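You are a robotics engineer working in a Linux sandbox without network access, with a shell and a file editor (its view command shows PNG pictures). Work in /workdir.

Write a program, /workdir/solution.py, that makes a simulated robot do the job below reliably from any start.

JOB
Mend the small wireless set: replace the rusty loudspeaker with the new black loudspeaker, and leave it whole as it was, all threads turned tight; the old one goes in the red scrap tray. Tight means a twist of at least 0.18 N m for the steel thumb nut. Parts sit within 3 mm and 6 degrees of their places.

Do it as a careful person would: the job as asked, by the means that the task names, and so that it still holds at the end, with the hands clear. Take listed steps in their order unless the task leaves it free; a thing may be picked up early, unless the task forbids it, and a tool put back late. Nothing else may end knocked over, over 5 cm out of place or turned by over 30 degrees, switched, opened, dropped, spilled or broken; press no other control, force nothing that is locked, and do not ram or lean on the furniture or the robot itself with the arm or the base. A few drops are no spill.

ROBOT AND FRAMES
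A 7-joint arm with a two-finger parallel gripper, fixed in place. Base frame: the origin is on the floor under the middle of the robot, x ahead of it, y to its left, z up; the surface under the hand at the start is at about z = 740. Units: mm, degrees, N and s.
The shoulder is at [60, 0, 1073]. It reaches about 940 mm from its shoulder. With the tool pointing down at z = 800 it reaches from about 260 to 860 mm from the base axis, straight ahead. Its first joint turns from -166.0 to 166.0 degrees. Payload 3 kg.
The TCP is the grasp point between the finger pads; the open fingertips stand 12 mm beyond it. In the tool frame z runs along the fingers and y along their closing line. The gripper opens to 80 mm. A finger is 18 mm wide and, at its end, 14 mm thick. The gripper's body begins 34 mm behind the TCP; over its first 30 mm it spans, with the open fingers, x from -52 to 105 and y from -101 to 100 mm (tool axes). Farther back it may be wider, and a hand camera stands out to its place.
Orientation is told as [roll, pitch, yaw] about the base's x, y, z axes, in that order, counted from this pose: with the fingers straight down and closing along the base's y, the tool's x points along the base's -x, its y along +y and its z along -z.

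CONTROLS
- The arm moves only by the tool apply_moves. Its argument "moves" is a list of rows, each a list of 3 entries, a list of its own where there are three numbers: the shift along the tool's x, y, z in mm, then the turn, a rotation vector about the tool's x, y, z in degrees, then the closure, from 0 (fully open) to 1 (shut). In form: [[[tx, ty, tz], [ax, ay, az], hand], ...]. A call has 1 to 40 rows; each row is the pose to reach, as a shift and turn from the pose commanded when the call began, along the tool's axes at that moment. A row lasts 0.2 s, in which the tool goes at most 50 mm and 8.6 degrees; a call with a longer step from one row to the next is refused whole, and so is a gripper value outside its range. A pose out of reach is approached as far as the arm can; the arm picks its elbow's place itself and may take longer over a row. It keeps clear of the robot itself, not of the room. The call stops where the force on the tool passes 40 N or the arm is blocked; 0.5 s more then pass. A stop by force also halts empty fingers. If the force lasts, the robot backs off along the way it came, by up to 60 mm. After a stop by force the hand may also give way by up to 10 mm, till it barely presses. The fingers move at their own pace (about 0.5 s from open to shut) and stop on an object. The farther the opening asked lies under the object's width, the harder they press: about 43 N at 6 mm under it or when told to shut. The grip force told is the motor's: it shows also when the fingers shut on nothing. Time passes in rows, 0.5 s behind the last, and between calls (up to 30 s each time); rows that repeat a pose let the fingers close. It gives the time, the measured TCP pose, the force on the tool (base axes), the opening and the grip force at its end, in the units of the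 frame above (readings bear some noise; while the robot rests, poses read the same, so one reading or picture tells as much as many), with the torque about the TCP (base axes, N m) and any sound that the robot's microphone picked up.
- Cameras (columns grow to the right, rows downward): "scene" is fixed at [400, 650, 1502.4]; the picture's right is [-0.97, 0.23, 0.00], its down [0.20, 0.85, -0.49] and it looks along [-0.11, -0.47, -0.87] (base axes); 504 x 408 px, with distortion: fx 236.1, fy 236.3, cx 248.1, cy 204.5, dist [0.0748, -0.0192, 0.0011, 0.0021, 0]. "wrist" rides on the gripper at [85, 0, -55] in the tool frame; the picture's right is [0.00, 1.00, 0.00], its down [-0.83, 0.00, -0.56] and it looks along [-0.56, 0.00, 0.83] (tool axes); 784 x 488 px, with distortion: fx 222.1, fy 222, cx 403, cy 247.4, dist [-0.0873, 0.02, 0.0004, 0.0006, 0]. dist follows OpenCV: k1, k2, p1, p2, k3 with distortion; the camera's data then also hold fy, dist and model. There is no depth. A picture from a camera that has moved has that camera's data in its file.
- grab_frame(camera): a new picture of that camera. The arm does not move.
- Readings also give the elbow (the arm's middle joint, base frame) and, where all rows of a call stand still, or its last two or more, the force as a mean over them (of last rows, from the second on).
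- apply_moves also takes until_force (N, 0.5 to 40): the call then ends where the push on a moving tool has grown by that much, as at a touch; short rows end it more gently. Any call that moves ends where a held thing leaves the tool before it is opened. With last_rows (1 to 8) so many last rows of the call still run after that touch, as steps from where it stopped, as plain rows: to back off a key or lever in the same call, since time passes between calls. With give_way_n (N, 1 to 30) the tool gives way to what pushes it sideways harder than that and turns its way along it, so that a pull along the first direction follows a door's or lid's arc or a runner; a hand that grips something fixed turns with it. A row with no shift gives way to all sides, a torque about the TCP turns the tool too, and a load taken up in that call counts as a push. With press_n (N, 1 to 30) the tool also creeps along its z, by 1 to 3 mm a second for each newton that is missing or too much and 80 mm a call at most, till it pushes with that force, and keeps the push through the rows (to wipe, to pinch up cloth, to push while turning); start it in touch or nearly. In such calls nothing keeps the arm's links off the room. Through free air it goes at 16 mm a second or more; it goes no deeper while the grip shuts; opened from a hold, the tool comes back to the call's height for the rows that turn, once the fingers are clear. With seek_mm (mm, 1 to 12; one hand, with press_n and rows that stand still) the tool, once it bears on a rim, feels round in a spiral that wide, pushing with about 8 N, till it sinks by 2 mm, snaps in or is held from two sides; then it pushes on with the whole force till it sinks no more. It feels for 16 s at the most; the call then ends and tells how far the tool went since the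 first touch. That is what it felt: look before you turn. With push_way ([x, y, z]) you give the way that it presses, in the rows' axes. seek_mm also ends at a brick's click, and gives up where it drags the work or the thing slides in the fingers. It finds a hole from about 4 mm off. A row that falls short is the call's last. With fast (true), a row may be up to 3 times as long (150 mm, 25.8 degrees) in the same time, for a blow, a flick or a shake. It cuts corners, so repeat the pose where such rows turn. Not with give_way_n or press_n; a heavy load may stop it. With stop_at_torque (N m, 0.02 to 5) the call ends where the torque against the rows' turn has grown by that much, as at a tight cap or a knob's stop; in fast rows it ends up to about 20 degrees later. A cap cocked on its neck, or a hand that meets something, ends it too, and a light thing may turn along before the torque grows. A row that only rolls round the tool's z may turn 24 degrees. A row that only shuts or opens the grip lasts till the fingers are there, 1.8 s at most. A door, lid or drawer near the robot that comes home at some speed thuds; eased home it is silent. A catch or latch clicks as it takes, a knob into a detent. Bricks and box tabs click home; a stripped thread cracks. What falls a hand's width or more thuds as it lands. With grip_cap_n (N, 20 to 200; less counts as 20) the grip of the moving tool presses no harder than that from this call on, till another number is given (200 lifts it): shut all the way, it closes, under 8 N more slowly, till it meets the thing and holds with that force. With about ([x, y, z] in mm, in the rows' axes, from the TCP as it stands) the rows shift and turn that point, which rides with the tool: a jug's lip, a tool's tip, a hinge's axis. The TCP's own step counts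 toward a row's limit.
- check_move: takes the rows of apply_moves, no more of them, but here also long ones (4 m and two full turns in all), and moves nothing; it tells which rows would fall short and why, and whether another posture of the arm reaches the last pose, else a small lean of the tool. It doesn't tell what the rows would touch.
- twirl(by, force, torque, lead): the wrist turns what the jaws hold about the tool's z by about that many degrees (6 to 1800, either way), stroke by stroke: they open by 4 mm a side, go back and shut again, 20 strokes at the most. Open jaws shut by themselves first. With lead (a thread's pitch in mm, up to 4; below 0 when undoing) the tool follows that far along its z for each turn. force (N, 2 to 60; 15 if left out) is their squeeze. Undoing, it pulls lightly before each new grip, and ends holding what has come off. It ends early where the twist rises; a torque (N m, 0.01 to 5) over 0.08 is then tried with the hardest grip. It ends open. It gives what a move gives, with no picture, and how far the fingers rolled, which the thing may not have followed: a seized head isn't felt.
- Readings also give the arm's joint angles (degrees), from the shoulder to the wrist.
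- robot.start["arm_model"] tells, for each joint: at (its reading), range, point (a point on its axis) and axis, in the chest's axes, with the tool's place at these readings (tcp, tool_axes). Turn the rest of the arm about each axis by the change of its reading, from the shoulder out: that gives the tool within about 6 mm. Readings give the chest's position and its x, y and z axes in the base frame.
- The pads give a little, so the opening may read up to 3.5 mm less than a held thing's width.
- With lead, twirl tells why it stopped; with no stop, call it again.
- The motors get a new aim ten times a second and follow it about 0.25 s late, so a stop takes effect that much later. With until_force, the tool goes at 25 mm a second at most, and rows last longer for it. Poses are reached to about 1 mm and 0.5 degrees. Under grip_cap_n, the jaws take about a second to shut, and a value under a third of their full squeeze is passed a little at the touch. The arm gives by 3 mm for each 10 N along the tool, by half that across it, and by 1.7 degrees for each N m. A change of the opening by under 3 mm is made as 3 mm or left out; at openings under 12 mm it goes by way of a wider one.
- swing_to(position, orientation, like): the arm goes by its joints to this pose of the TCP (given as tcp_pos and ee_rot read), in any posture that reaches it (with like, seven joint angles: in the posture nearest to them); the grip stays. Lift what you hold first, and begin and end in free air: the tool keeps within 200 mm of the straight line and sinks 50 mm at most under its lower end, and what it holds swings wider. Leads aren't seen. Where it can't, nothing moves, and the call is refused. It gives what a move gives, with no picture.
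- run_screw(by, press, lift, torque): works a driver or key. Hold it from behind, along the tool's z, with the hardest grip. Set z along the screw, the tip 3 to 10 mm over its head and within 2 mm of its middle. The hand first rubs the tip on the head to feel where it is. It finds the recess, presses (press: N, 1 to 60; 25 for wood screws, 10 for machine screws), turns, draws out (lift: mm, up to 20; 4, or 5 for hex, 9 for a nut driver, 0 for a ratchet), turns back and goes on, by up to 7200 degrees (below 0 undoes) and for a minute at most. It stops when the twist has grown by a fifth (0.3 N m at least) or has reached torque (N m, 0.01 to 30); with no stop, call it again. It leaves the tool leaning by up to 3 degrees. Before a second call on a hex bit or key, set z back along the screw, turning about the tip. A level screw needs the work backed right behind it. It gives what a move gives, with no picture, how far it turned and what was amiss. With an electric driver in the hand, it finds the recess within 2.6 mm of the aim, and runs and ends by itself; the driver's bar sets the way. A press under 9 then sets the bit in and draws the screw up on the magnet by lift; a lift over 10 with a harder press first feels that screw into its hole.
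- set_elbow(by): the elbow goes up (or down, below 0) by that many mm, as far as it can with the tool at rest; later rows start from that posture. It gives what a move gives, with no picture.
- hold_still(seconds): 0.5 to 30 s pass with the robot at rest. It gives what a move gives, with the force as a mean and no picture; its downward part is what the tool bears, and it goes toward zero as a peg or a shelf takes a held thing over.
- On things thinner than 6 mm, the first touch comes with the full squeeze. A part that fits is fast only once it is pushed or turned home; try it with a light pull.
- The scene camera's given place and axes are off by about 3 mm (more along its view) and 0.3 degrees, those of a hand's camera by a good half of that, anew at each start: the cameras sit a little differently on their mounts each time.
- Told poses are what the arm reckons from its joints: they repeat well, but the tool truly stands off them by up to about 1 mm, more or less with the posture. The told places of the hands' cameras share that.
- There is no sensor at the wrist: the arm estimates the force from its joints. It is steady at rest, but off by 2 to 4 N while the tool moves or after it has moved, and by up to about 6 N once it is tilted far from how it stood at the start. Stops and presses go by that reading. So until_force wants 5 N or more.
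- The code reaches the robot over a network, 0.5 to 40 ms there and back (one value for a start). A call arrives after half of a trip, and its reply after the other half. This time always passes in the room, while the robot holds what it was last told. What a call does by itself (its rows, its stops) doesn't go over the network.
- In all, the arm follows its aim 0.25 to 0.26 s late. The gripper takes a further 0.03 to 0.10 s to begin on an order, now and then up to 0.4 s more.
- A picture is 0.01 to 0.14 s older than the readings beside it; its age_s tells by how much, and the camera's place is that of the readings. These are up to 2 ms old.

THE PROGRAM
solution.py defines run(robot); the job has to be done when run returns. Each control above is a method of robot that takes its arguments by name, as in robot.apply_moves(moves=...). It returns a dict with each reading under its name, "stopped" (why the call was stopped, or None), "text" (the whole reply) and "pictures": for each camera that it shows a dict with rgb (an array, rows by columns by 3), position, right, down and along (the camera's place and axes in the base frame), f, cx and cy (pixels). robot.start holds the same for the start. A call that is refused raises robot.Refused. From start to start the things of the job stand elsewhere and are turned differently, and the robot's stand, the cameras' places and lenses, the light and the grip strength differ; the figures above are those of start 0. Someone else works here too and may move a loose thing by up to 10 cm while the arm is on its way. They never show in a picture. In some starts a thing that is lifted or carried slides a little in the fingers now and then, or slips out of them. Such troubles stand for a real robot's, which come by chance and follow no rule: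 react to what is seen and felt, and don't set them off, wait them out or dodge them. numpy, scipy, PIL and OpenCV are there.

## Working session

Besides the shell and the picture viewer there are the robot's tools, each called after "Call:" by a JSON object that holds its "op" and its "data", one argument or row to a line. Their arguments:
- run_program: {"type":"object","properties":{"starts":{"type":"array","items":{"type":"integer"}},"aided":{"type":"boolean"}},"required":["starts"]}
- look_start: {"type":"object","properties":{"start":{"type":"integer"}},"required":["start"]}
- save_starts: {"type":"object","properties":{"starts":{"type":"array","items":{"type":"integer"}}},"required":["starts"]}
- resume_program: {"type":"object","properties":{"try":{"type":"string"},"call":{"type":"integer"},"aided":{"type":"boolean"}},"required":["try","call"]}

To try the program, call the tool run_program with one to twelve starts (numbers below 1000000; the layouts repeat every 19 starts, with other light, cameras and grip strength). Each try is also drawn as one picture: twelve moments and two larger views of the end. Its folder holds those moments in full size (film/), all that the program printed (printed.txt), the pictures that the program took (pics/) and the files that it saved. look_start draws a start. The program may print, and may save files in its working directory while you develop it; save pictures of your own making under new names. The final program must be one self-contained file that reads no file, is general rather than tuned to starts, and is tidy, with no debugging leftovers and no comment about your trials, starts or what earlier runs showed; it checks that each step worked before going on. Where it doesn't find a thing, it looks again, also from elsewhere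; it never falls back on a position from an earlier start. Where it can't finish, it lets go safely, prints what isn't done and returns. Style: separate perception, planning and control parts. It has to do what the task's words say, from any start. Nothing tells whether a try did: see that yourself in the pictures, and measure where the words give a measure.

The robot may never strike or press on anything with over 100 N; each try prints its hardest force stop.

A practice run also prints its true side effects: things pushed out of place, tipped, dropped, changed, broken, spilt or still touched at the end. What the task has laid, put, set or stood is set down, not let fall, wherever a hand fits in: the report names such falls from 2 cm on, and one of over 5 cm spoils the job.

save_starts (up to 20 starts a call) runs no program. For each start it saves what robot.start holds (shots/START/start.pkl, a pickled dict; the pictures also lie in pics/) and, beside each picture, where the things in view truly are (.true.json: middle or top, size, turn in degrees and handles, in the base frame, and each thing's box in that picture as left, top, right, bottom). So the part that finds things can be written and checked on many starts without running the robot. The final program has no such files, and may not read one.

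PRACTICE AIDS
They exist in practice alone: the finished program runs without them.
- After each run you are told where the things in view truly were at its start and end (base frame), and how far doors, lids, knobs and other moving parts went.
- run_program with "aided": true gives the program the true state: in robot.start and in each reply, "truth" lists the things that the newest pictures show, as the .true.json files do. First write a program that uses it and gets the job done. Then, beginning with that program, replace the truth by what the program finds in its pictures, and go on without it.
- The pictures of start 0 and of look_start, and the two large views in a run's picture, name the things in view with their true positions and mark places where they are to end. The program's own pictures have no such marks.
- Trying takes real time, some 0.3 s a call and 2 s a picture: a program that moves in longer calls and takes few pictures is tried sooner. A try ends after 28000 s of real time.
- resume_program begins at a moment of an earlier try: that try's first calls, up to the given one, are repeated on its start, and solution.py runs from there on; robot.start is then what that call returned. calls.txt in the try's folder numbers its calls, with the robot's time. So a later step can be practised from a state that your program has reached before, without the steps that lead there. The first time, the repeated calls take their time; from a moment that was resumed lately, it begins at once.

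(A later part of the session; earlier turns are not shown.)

```bash
cd /workdir; ls; cat lib0.py; cat geo.py; cat mont.py; ls runs
```

```text
ex1.py
ex2.py
fit.py
fit1.py
fit2.py
geo.py
lib0.py
mont.py
pics
runs
shots
solution.py
start0
t1.py
t2.py
t3.py
t4.py
v
import numpy as np, cv2, json, time, pickle
from scipy.spatial.transform import Rotation as Rot
np.set_printoptions(suppress=True, precision=2, linewidth=200)
R0=np.diag([-1.,1,-1])
def rot_of(rpy): return Rot.from_euler('xyz',rpy,degrees=True).as_matrix()@R0
def rpy_of(R): return Rot.from_matrix(R@R0.T).as_euler('xyz',degrees=True)
def down(yaw,pitch=0): return Rot.from_euler('z',yaw,degrees=True).as_matrix()@Rot.from_euler('y',pitch,degrees=True).as_matrix()@R0
class Arm:
    def __init__(s,robot):
        s.r=robot; s.last=robot.start; s.hand=0.0; s.sync(); s.n=0
        if s.last['grip_width']<75: s.hand=1.0
    def sync(s):
        s.p=np.array(s.last['tcp_pos'],float); s.R=rot_of(s.last['ee_rot'])
    @property
    def pos(s): return np.array(s.last['tcp_pos'],float)
    def log(s,tag):
        if tag is None: return
        l=s.last
        print(tag,'t',l['t'],l['tcp_pos'],l['ee_rot'],'F',l['wrist_force'],'T',l['wrist_torque'],'w',l['grip_width'],l['finger_force'],'J',l['joint angles'],'STOP' if l['stopped'] else '',(l["stopped"] or "")[:40])
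    def go(s,p=None,R=None,hand=None,step=40,astep=8,hold=0,tag='go',**kw):
        p=s.p if p is None else np.array(p,float); R=s.R if R is None else R
        if hand is not None: s.hand=hand
        while True:
            d=s.R.T@(p-s.p); a=Rot.from_matrix(s.R.T@R).as_rotvec(degrees=True)
            n=int(max(1,np.ceil(np.linalg.norm(d)/step),np.ceil(np.linalg.norm(a)/astep)))
            m=min(n,40-hold)
            rows=[[list(d*(i+1)/n),list(a*(i+1)/n),s.hand] for i in range(m)]
            rows+=[rows[-1]]*hold
            s.last=s.r.apply_moves(moves=rows,**kw); s.log(tag)
            if s.last['stopped']: s.sync(); return s.last
            s.p=s.p+s.R@(d*m/n); s.R=s.R@Rot.from_rotvec(a*m/n,degrees=True).as_matrix()
            if m==n: return s.last
    def pic(s,cam='wrist',name=None):
        r=s.r.grab_frame(camera=cam); c=r['pictures'][cam]
        if name: pickle.dump(r,open(name+'.pkl','wb'))
        return r
def find(truth,name): return [t for t in truth if t['name']==name and 'centre' in t]
def show(r):
    for t in r['truth']:
        if not any(w in t['name'] for w in ('shirt','valve','drum')) and 'tray' not in t['name'] and 'leaflet' not in t['name']: print('   ',t['name'],[v for k,v in t.items() if k not in('box','name')])
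def yaw_of(R): return rpy_of(R)[2]
def roll(a,deg,dz=0,hold=0,step=24,**kw):
    n=int(np.ceil(abs(deg)/step))
    rows=[[[0,0,dz*(i+1)/n],[0,0,deg*(i+1)/n],a.hand] for i in range(n)]
    rows+=[rows[-1]]*hold
    a.last=a.r.apply_moves(moves=rows,**kw); a.log('roll')
    if a.last['stopped']: a.sync(); return a.last
    a.p=a.p+a.R@np.array([0,0,dz]); a.R=a.R@Rot.from_rotvec([0,0,deg],degrees=True).as_matrix()
    return a.last
def grip(a,w,**kw):
    a.hand=float(np.clip(1-w/80,0,1)); a.last=a.r.apply_moves(moves=[[[0,0,0],[0,0,0],a.hand]],**kw); a.log('grip'); return a.last
def pose(yaw,pitch=0,roll=0): return rot_of([roll,pitch,yaw])
def settle(a,p,R,n=3,tol=0.35):
    for i in range(n):
        e=np.array(p)-a.pos
        if np.linalg.norm(e)<tol: break
        a.p=a.pos.copy(); a.go(p,R,tag='fix')
Z=np.array([0,0,1.])
def drop(a,p,R,h1=30,h2=12,**kw):
    p=np.array(p,float)
    a.go(p+Z*h1,R); a.go(p+Z*h2,R,step=10); a.p=a.pos.copy()
    return a.go(p,R,step=5,**kw)
def near(r,name,xy):
    return min(find(r['truth'],name),key=lambda t:np.linalg.norm(np.array(t['centre'][:2])-xy))
def arrive(a,p,R,tol=0.35,n=4,h=9,quiet=True):
    p=np.array(p,float); a.go(p+Z*(h+6),R,tag=None); a.go(p+Z*h,R,tag=None)
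    for i in range(n):
        a.sync(); a.go(p,R,step=10,tag=None); e=a.pos-p; ea=Rot.from_matrix(rot_of(a.last['ee_rot'])@R.T).as_rotvec(degrees=True)

        if np.linalg.norm(e[:2])<tol or i==n-1: break
        a.sync(); a.go(p+Z*h,R,tag=None); 
        a.go(p,R,step=10,tag=None); e=a.pos-p; ea=Rot.from_matrix(rot_of(a.last['ee_rot'])@R.T).as_rotvec(degrees=True)

        if np.linalg.norm(e[:2])<tol: break
        a.sync(); a.go(p+Z*h,R,tag=None); a.go(p,R,step=10,tag=None); e=a.pos-p; break
    return e
def only(r,*names):
    for t in r['truth']:
        if any(n in t['name'] for n in names): print('   ',t['name'],[v for k,v in t.items() if k not in('box','name','size')])
def probe(a,p,R,offs,depth=7,F=7,tag='PROBE'):
    for dx,dy in offs:
        q=p+[dx,dy,0]
        arrive(a,q+Z*3,R); o=a.pos-p
        r=a.go(q-Z*depth,R,step=3,until_force=F,tag=None)
        print(tag,dx,dy,o,a.pos-p,bool(r['stopped']),r['wrist_force'],r['wrist_torque'],r['grip_width'])
        a.go(a.p+Z*14,tag=None)
import numpy as np, cv2, json
np.set_printoptions(suppress=True, precision=2, linewidth=200)
class Cam:
        c=json.load(open(path[:-4]+'.json')); s.im=cv2.imread(path)
        s.p=np.array(c['position']); R=np.array([c['right'],c['down'],c['along']]); u,_,v=np.linalg.svd(R); s.R=u@v
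        s.K=np.array([[c['f'],0,c['cx']],[0,c['fy'],c['cy']],[0,0,1]]); s.d=np.array(c['dist'],float)
    def ray(s,u,v):
        x,y=cv2.undistortPointsIter(np.array([[[u,v]]],float),s.K,s.d,None,None,(3,50,1e-9))[0,0]
        r=s.R.T@[x,y,1]; return r/np.linalg.norm(r)
    def on(s,u,v,z):
        r=s.ray(u,v); return s.p+r*(z-s.p[2])/r[2]
    def proj(s,P):
        P=np.asarray(P,float); q=(P-s.p)@s.R.T; z=np.maximum(q[...,2],1e-3); x=q[...,0]/z; y=q[...,1]/z
        r2=x*x+y*y; k1,k2,p1,p2,k3=s.d; g=1+k1*r2+k2*r2**2+k3*r2**3
        return np.stack([s.K[0,0]*(x*g+2*p1*x*y+p2*(r2+2*x*x))+s.K[0,2], s.K[1,1]*(y*g+p1*(r2+2*y*y)+2*p2*x*y)+s.K[1,2]],-1)
    def ortho(s,c,yaw,z,hw,hh,sc):
        a=np.radians(yaw); ex=np.array([np.cos(a),np.sin(a),0]); ey=np.array([-np.sin(a),np.cos(a),0])
        X,Y=np.meshgrid(np.arange(-hw*sc,hw*sc+1)/sc,-np.arange(-hh*sc,hh*sc+1)/sc)
        P=np.array([c[0],c[1],z])+X[...,None]*ex+Y[...,None]*ey
        uv=s.proj(P).astype(np.float32); return cv2.remap(s.im,uv[...,0],uv[...,1],cv2.INTER_CUBIC)
def tri(obs):
    A=np.zeros((3,3)); b=np.zeros(3)
    for c,u,v in obs:
        r=c.ray(u,v); M=np.eye(3)-np.outer(r,r); A+=M; b+=M@c.p
    P=np.linalg.solve(A,b); return P,[np.round(c.proj(P)-[u,v],1) for c,u,v in obs]
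def local(P,c,yaw):
    a=np.radians(yaw); d=np.array(P[:2])-c[:2]
    return np.array([d[0]*np.cos(a)+d[1]*np.sin(a),-d[0]*np.sin(a)+d[1]*np.cos(a),P[2]])
import sys,cv2,numpy as np
# mont.py out cols scale [--rot] [--crop x0,y0,x1,y1] files
a=sys.argv[1:]; out=a[0]; cols=int(a[1]); sc=float(a[2]); a=a[3:]
rot=False; crop=None
if a[0]=='--rot': rot=True; a=a[1:]
if a[0]=='--crop': crop=list(map(int,a[1].split(','))); a=a[2:]
ims=[]
for f in a:
    im=cv2.imread(f)
    if crop: im=im[crop[1]:crop[3],crop[0]:crop[2]]
    if rot: im=im[::-1,::-1]
    im=cv2.resize(im,None,fx=sc,fy=sc,interpolation=cv2.INTER_CUBIC if sc>1 else cv2.INTER_AREA)
    p=f.split('/'); cv2.putText(im,(p[1] if len(p)>2 else '')+' '+p[-1][:-4],(3,14),0,0.45,(0,255,255),1); ims.append(im)
H=max(i.shape[0] for i in ims); W=max(i.shape[1] for i in ims)
ims=[cv2.copyMakeBorder(i,0,H-i.shape[0],0,W-i.shape[1],0) for i in ims]
while len(ims)%cols: ims.append(ims[0]*0)
cv2.imwrite(out,np.vstack([np.hstack(ims[r:r+cols]) for r in range(0,len(ims),cols)]))
002_start14
003_start14
004_start14
005_start14
006_start14
007_start14
008_start14
009_start14
010_start14
011_start14
012_start14
013_start14
014_start14
015_start14
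016_start14
017_start14
```

```bash
cd /workdir; cat shots/0/pics/000_wrist.true.json; cat shots/0/pics/000_wrist.json; cat shots/0/pics/000_scene.true.json | head -c 3000; cat t4.py; cat fit.py
```

```text
{"time_s": 0.0, "things": [{"name": "midget radio cabinet", "centre": [706.0, 221.0, 798.0], "size": [249.0, 194.0, 116.0], "yaw": -103.0, "tilt": 0, "foot_top_z": [740.0, 856.0], "box": [237, 283, 365, 375]}, {"name": "new black loudspeaker", "centre": [451.0, 429.0, 764.0], "size": [120.0, 120.0, 48.0], "yaw": -24.0, "tilt": 0, "foot_top_z": [740.0, 788.0], "box": [360, 195, 423, 252]}, {"name": "midget back cover", "centre": [713.0, 219.0, 848.0], "size": [227.0, 157.0, 23.0], "yaw": -103.0, "tilt": 0, "foot_top_z": [836.0, 859.0], "box": [243, 320, 354, 372]}, {"name": "steel thumb nut", "centre": [729.0, 289.0, 848.0], "size": [26.0, 26.0, 15.0], "yaw": -103.0, "tilt": 0, "foot_top_z": [840.0, 855.0], "box": [325, 352, 338, 363]}, {"name": "steel thumb nut", "centre": [698.0, 149.0, 848.0], "size": [26.0, 26.0, 15.0], "yaw": -103.0, "tilt": 0, "foot_top_z": [840.0, 855.0]}, {"name": "red scrap tray", "top": [576.0, 593.0, 744.0], "size": [150.0, 150.0], "yaw": 135.0}, {"name": "red scrap tray", "centre": [576.0, 593.0, 754.0], "size": [160.0, 160.0, 28.0], "yaw": -45.0, "tilt": 0, "foot_top_z": [740.0, 768.0], "box": [419, 234, 519, 316]}, {"name": "folded blue t-shirt", "centre": [343.0, 779.0, 769.0], "size": [286.0, 372.0, 20.0], "yaw": -44.0, "tilt": 0, "foot_top_z": [756.0, 781.0], "box": [466, -27, 746, 270]}, {"name": "folded blue t-shirt", "centre": [346.0, 786.0, 749.0], "size": [286.0, 372.0, 20.0], "yaw": -46.0, "tilt": 0, "foot_top_z": [736.0, 762.0], "box": [472, 59, 568, 263]}]}{"position": [246.3, 450.1, 1109.9], "right": [-0.0015, 1.0, -0.0004],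 "down": [0.8265, 0.0014, 0.563], "along": [0.563, 0.0005, -0.8265], "f": 222.1, "cx": 403.0, "cy": 247.4, "fy": 222.0, "dist": [-0.0873, 0.02, 0.0004, 0.0006, 0], "model": "radial", "age_s": 0.035}{"time_s": 0.0, "things": [{"name": "midget radio cabinet", "centre": [706.0, 221.0, 798.0], "size": [249.0, 194.0, 116.0], "yaw": -103.0, "tilt": 0, "foot_top_z": [740.0, 856.0], "box": [76, 178, 163, 260]}, {"name": "new black loudspeaker", "centre": [451.0, 429.0, 764.0], "size": [120.0, 120.0, 48.0], "yaw": -24.0, "tilt": 0, "foot_top_z": [740.0, 788.0], "box": [198, 246, 235, 284]}, {"name": "midget back cover", "centre": [713.0, 219.0, 848.0], "size": [227.0, 157.0, 23.0], "yaw": -103.0, "tilt": 0, "foot_top_z": [836.0, 859.0], "box": [80, 180, 150, 247]}, {"name": "steel thumb nut", "centre": [729.0, 289.0, 848.0], "size": [26.0, 26.0, 15.0], "yaw": -103.0, "tilt": 0, "foot_top_z": [840.0, 855.0], "box": [105, 227, 116, 236]}, {"name": "steel thumb nut", "centre": [698.0, 149.0, 848.0], "size": [26.0, 26.0, 15.0], "yaw": -103.0, "tilt": 0, "foot_top_z": [840.0, 855.0], "box": [118, 185, 127, 194]}, {"name": "red scrap tray", "top": [576.0, 593.0, 744.0], "size": [150.0, 150.0], "yaw": 135.0}, {"name": "red scrap tray", "centre": [576.0, 593.0, 754.0], "size": [160.0, 160.0, 28.0], "yaw": -45.0, "tilt": 0, "foot_top_z": [740.0, 768.0], "box": [137, 290, 220, 384]}, {"name": "folded blue t-shirt", "centre": [343.0, 779.0, 769.0], "size": [286.0, 372.0, 20.0], "yaw": -44.0, "tilt": 0, "foot_top_z": [756.0, 781.0], "box": [208, 291, 362, 412]}, {"name": "folded blue t-shirt", "centre": [346.0, 786.0, 749.0], "size": [286.0, 372.0, 20.0], "yaw": -46.0, "tilt": 0, "foot_top_z": [736.0, 762.0], "box": [342, 355, 363, 412]}]}from geo import *
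import sys
ims=[]
for s in map(int,sys.argv[1:]):
    c=Cam(f'shots/{s}/pics/000_wrist.png'); d=Cam(f'shots/{s}/pics/000_scene.png')
    yaw=-90 if s==14 else -45
    ctr=[750,0] if s==14 else [530,400]
    row=[]
    for k in(d,c):
        im=k.ortho(ctr,yaw,740,700,380,0.55)
        a=np.radians(yaw); ex=np.array([np.cos(a),np.sin(a)]); ey=np.array([-np.sin(a),np.cos(a)])
        def px(p): q=np.array(p)-ctr; return (int((q@ex+700)*.55),int((380-q@ey)*.55))
        for r in(300,780): cv2.circle(im,px([60,0]),int(r*.55),(255,255,0),1)
        cv2.putText(im,str(s),(3,14),0,0.5,(0,255,255),1); row.append(im)
    ims.append(np.hstack(row))
cv2.imwrite('v/a.png',np.vstack(ims))
import numpy as np
from scipy.spatial import ConvexHull
from scipy.spatial.transform import Rotation as Rot
from scipy.optimize import differential_evolution, minimize
np.set_printoptions(suppress=True, precision=1, linewidth=200)
def hull(P): 
    e=ConvexHull(np.array(P,float)).equations; return np.unique(np.round(e,5),axis=0)
def lay(*L): return [(sx*x,sy*y,z) for x,y,z in L for sx in(-1,1) for sy in(-1,1)]
BODY=hull(lay((16,95,-33.6),(18.3,99,-37),(19.5,103,-44),(31.6,103,-100)))
BOX=hull([(x,y,z) for x in(-52,-20) for y in(-17,17) for z in(-44,-83)])
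CAM=hull([(x,y,z) for x,z in((90,-47),(70,-60),(107,-70),(89,-82)) for y in(-17,17)])
STALK=hull([(x,y,z) for x,z in((20,-92),(20,-106),(80,-62),(80,-76)) for y in(-7,7)])
WR=hull([(45*np.cos(a),45*np.sin(a),z) for a in np.arange(12)*np.pi/6 for z in(-100,-200)])
def fingers(w):
    return [hull([(sx*x,s*(w/2+y),z) for x,y,z in((9,0,12),(9,14.5,12),(9,0,-5),(12,26.5,-24),(12,26.5,-34),(12,10,-34)) for sx in(-1,1)]) for s in(-1,1)]
def envpts(skip=None,speaker=True):
    P=[]
    for z in(841,830,815,800,785):
        for x in np.arange(-114,115,2): P+=[(x,79.5,z),(x,-79.5,z)]
        for y in np.arange(-79,80,2): P+=[(114.5,y,z),(-114.5,y,z)]
    for x in np.arange(-124,125,2): P+=[(x,90,841),(x,-90,841)]
    for y in np.arange(-90,91,2): P+=[(124.5,y,841),(-124.5,y,841)]
    for sx in(-1,1):
        for sy in(-1,1):
            for z in np.arange(836,780,-4): P+=[(sx*104,sy*69,z),(sx*114,sy*69,z),(sx*104,sy*79,z)]
    W=np.array(P,float); S=[]
    A=np.arange(8)*np.pi/4
    for sx in(-1,1):
        for z in np.arange(856,802,-3): S+=[(sx*72+3*np.cos(a),3*np.sin(a),z) for a in A]
    M=[]
    if speaker:
        M+=[(r*np.cos(a),r*np.sin(a),798) for r in(28,14) for a in np.arange(24)*np.pi/12]
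        M+=[(-72+8*np.cos(a),8*np.sin(a),802) for a in A]
    return W,np.array(S),np.array(M).reshape(-1,3)
R0=np.diag([-1.,1,-1])
def pose(yaw,pitch,roll): return Rot.from_euler('ZYX',[yaw,pitch,roll],degrees=True).as_matrix()@R0
def clear(P,p,R,parts):
    Q=(P-p)@R
    return [ (Q@H[:,:3].T+H[:,3]).max(1).min() for H in parts]
```

View /workdir/start0/pics/000_wrist.png

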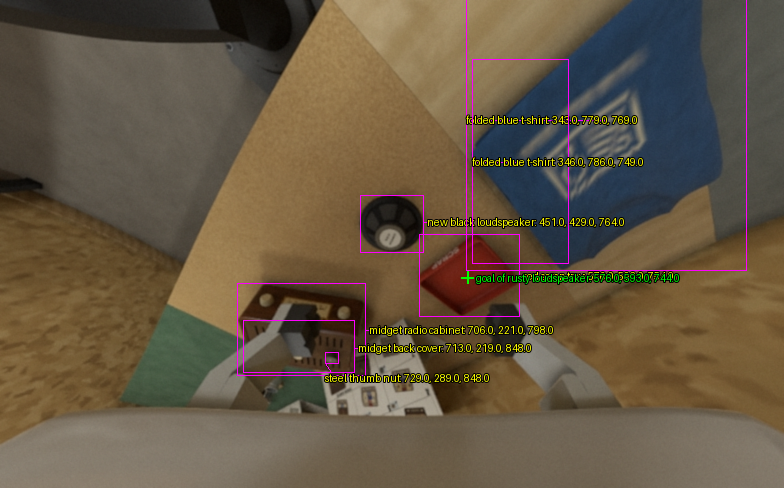

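View /workdir/start0/pics/000_scene.png

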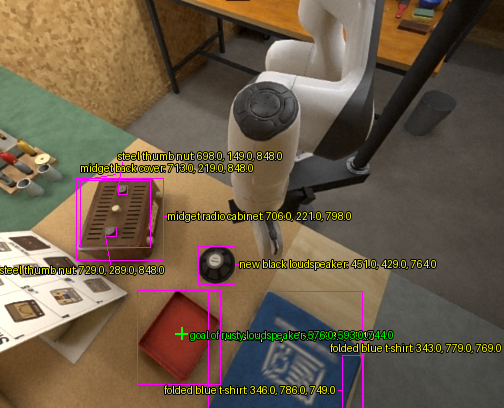

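```bash
cd /workdir; python3 - <<'E'
import json,pickle,numpy as np
for s in range(19):
    st=pickle.load(open(f'shots/{s}/start.pkl','rb'))
    T=json.load(open(f'shots/{s}/pics/000_scene.true.json'))['things']+json.load(open(f'shots/{s}/pics/000_wrist.true.json'))['things']
    def g(n): return [t for t in T if t['name']==n and 'centre' in t][0]
    o=[]
    for n in('midget back cover','new black loudspeaker','red scrap tray'):
        t=g(n); c=np.array(t['centre'][:2])-[60,0]
        o.append(f"{t['centre'][:2]} r{np.hypot(*c):.0f} az{np.degrees(np.arctan2(c[1],c[0])):.0f} y{t['yaw']:.0f}")
    print(s,st['tcp_pos'],st['chest position'],' | '.join(o), np.round(st['pictures']['scene']['position']))
E
ls runs/010_start14/pics runs/011_start14/pics runs/012_start14/pics runs/013_start14/pics runs/014_start14/pics runs/007_start14/pics runs/006_start14/pics runs/002_start14/pics | grep -v json | tr '\n' ' '
```

```text
0 [332.0, 450.5, 1054.5] [-0.0, 0.1, 1073.0] [713.0, 219.0] r689 az19 y-103 | [451.0, 429.0] r580 az48 y-24 | [576.0, 593.0] r786 az49 y-45 [ 400.  650. 1502.]
runs/002_start14/pics: 000_scene.png 000_wrist.png 002_wrist.png 004_wrist.png 006_wrist.png 009_wrist.png 011_wrist.png 013_wrist.png 016_wrist.png 018_wrist.png 021_wrist.png 024_wrist.png 025_scene.png  runs/006_start14/pics: 087_wrist.png 096_wrist.png 102_wrist.png 108_wrist.png 110_wrist.png 113_wrist.png 115_wrist.png 117_wrist.png  runs/007_start14/pics: 119_wrist.png 121_wrist.png 123_wrist.png 125_wrist.png 127_wrist.png 130_wrist.png 136_wrist.png 139_wrist.png 141_wrist.png 143_wrist.png 145_wrist.png 147_wrist.png  runs/010_start14/pics: 150_wrist.png 156_wrist.png 159_wrist.png 161_wrist.png 164_wrist.png 166_wrist.png 170_wrist.png 174_wrist.png 181_wrist.png 184_wrist.png 186_wrist.png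 190_wrist.png 192_wrist.png 195_wrist.png 199_wrist.png 205_wrist.png 208_wrist.png 212_wrist.png 214_wrist.png  runs/011_start14/pics: 150_wrist.png 157_wrist.png 160_wrist.png 162_wrist.png 166_wrist.png 171_wrist.png 174_wrist.png 176_wrist.png 179_wrist.png 184_wrist.png 188_wrist.png 190_wrist.png 193_wrist.png 198_wrist.png 201_wrist.png 203_wrist.png 207_wrist.png 212_wrist.png 215_wrist.png 217_wrist.png 220_wrist.png 225_wrist.png 229_wrist.png 231_wrist.png 234_wrist.png  runs/012_start14/pics: 215_wrist.png 222_wrist.png 226_wrist.png 228_wrist.png 235_wrist.png 237_wrist.png 240_wrist.png 244_wrist.png 248_wrist.png 254_wrist.png 257_wrist.png 325_wrist.png 330_wrist.png 332_wrist.png 335_wrist.png 339_wrist.png 345_wrist.png 348_wrist.png 353_wrist.png 355_wrist.png 358_wrist.png  runs/013_start14/pics: 359_wrist.png 364_wrist.png 370_wrist.png 372_wrist.png 472_wrist.png 479_wrist.png 481_wrist.png 484_wrist.png 488_wrist.png 490_wrist.png 496_wrist.png 498_wrist.png 501_wrist.png 504_wrist.png 508_wrist.png 512_wrist.png 518_wrist.png  runs/014_start14/pics: 519_wrist.png 522_wrist.png 528_wrist.png 530_wrist.png 533_wrist.png 536_wrist.png 540_wrist.png 544_wrist.png 550_wrist.png 552_wrist.png 554_wrist.png 609_wrist.png 619_wrist.png 622_wrist.png 625_wrist.png 632_wrist.png 634_wrist.png 636_wrist.png 693_wrist.png 702_wrist.png 705_wrist.png Traceback (most recent call last):
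  File "<stdin>", line 8, in <module>
  File "<stdin>", line 5, in g
IndexError: list index out of range
```

```bash
cd /workdir; python3 mont.py v/a.png 4 0.8 shots/{0,1,2,3,4,5,6,7,8,9,10,11,12,13,14,15,16,17,18}/pics/000_scene.png
```

```text
(no output)
```

View /workdir/v/a.png

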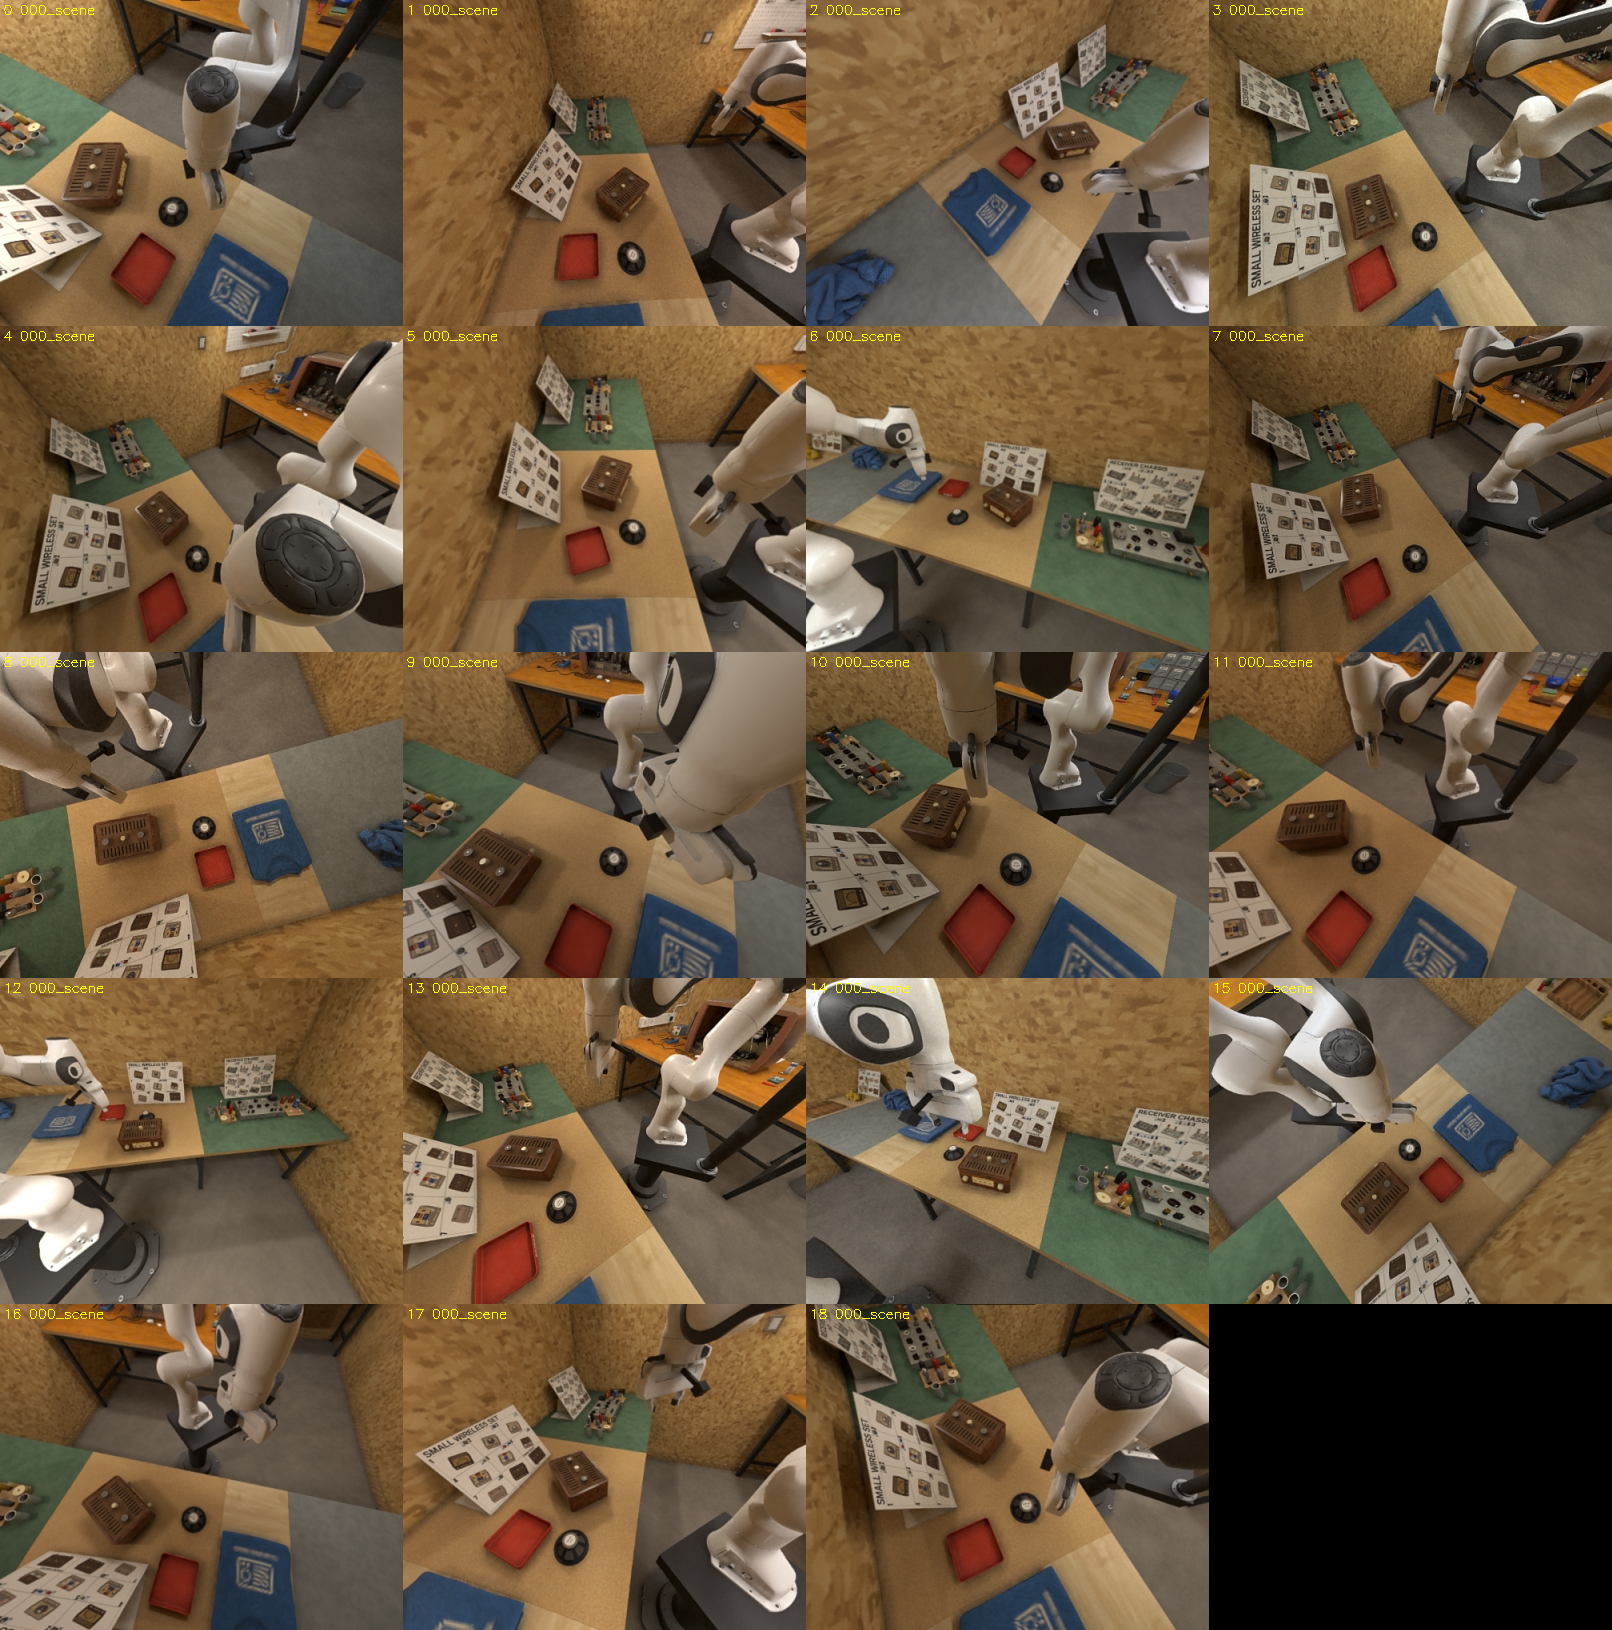

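```bash
cd /workdir; python3 - <<'E'
import json,pickle,numpy as np
for s in range(19):
    st=pickle.load(open(f'shots/{s}/start.pkl','rb'))
    T=json.load(open(f'shots/{s}/pics/000_scene.true.json'))['things']+json.load(open(f'shots/{s}/pics/000_wrist.true.json'))['things']
    def g(n): 
        l=[t for t in T if t['name']==n and 'centre' in t]
        return l[0] if l else None
    o=[]
    for n in('midget radio cabinet','new black loudspeaker','red scrap tray'):
        t=g(n)
        if t is None: o.append('none'); continue
        c=np.array(t['centre'][:2])-[60,0]
        o.append(f"{t['centre'][:2]} r{np.hypot(*c):.0f} az{np.degrees(np.arctan2(c[1],c[0])):.0f} y{t['yaw']:.0f}")
    w=st['pictures']['wrist']
    print(s,st['tcp_pos'],st['ee_rot'][2],st['chest position'],' | '.join(o), w['rgb'].shape, w['f'])
E
python3 mont.py v/a.png 2 1 runs/002_start14/pics/{004,009,013,018}_wrist.png runs/007_start14/pics/{119,125}_wrist.png runs/010_start14/pics/{150,156}_wrist.png
```

```text
0 [332.0, 450.5, 1054.5] 0.0 [-0.0, 0.1, 1073.0] [706.0, 221.0] r683 az19 y-103 | [451.0, 429.0] r580 az48 y-24 | [576.0, 593.0] r786 az49 y-45 (488, 784, 3) 222.1
1 [408.5, -102.4, 1125.9] 0.0 [0.2, -0.2, 1073.1] [604.0, 246.0] r597 az24 y-93 | [407.0, 449.0] r567 az52 y-86 | none (488, 784, 3) 222.1
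2 [219.7, 336.6, 1074.1] 0.0 [-0.1, -0.0, 1073.3] [648.0, 245.0] r637 az23 y-81 | [414.0, 383.0] r522 az47 y-72 | none (488, 784, 3) 222.1
3 [414.3, 30.3, 1125.7] 0.0 [0.2, -0.0, 1072.9] [607.0, 414.0] r686 az37 y-52 | [331.0, 467.0] r540 az60 y104 | none (488, 784, 3) 222.1
4 [327.9, 453.6, 1101.5] 0.0 [-0.1, -0.1, 1073.0] [679.0, 211.0] r654 az19 y-30 | [447.0, 363.0] r531 az43 y21 | [540.0, 557.0] r735 az49 y-45 (488, 784, 3) 222.1
5 [364.1, 316.5, 1115.8] -0.1 [0.0, 0.0, 1073.2] [761.0, 230.0] r738 az18 y-69 | [520.0, 330.0] r566 az36 y130 | none (488, 784, 3) 222.1
6 [381.3, 337.1, 1048.0] 0.0 [0.0, 0.1, 1073.1] [767.0, 210.0] r738 az17 y-68 | [491.0, 286.0] r517 az34 y-113 | [540.0, 557.0] r735 az49 y-45 (488, 784, 3) 222.1
7 [372.5, -130.2, 1111.3] 0.0 [-0.1, -0.1, 1073.0] [771.0, 291.0] r768 az22 y-62 | [405.0, 506.0] r612 az56 y-86 | none (488, 784, 3) 222.1
8 [406.4, 179.1, 1066.7] 0.0 [-0.1, -0.1, 1073.0] [547.0, 220.0] r534 az24 y-49 | [338.0, 501.0] r573 az61 y114 | none (488, 784, 3) 222.1
9 [241.7, 437.0, 1064.8] -0.1 [0.2, 0.0, 1072.9] [725.0, 257.0] r713 az21 y-47 | [308.0, 403.0] r473 az58 y-165 | [505.0, 593.0] r741 az53 y-45 (488, 784, 3) 222.1
10 [425.6, 356.8, 1090.5] 0.0 [-0.0, 0.0, 1073.1] [624.0, 229.0] r609 az22 y-109 | [338.0, 476.0] r551 az60 y-5 | [470.0, 628.0] r750 az57 y-45 (488, 784, 3) 222.1
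11 [426.4, 75.3, 1043.3] 0.2 [-0.3, 0.2, 1073.0] [711.0, 159.0] r670 az14 y-3 | [521.0, 340.0] r573 az36 y77 | none (488, 784, 3) 222.1
12 [433.2, 293.1, 1031.5] 0.0 [-0.2, -0.0, 1073.0] [540.0, 187.0] r515 az21 y-45 | [700.0, 360.0] r734 az29 y-17 | [576.0, 593.0] r786 az49 y-45 (488, 784, 3) 222.1
13 [361.5, 185.8, 1122.4] -0.1 [0.1, 0.0, 1073.2] [656.0, 393.0] r714 az33 y10 | [422.0, 544.0] r653 az56 y78 | none (488, 784, 3) 222.1
14 [484.9, -207.9, 1129.6] 0.0 [0.1, 0.0, 1073.0] [654.0, -214.0] r631 az-20 y-81 | [707.0, 63.0] r650 az6 y-76 | none (488, 784, 3) 222.1
15 [244.1, 413.7, 1051.3] 0.0 [0.1, -0.0, 1072.9] [506.0, 361.0] r574 az39 y-42 | [293.0, 507.0] r558 az65 y162 | [434.0, 663.0] r761 az61 y-45 (488, 784, 3) 222.1
16 [115.8, 433.6, 1119.4] 0.0 [0.0, 0.0, 1073.0] [609.0, 333.0] r642 az31 y-75 | [361.0, 544.0] r622 az61 y-76 | none (488, 784, 3) 222.1
17 [401.3, 87.0, 1139.1] -0.1 [0.0, 0.1, 1073.0] [575.0, 318.0] r605 az32 y2 | [331.0, 460.0] r534 az59 y-62 | none (488, 784, 3) 222.1
18 [337.9, 446.4, 1072.8] 0.0 [0.1, -0.0, 1072.9] [706.0, 237.0] r688 az20 y-13 | [383.0, 463.0] r565 az55 y-152 | [505.0, 663.0] r798 az56 y-45 (488, 784, 3) 222.1
```

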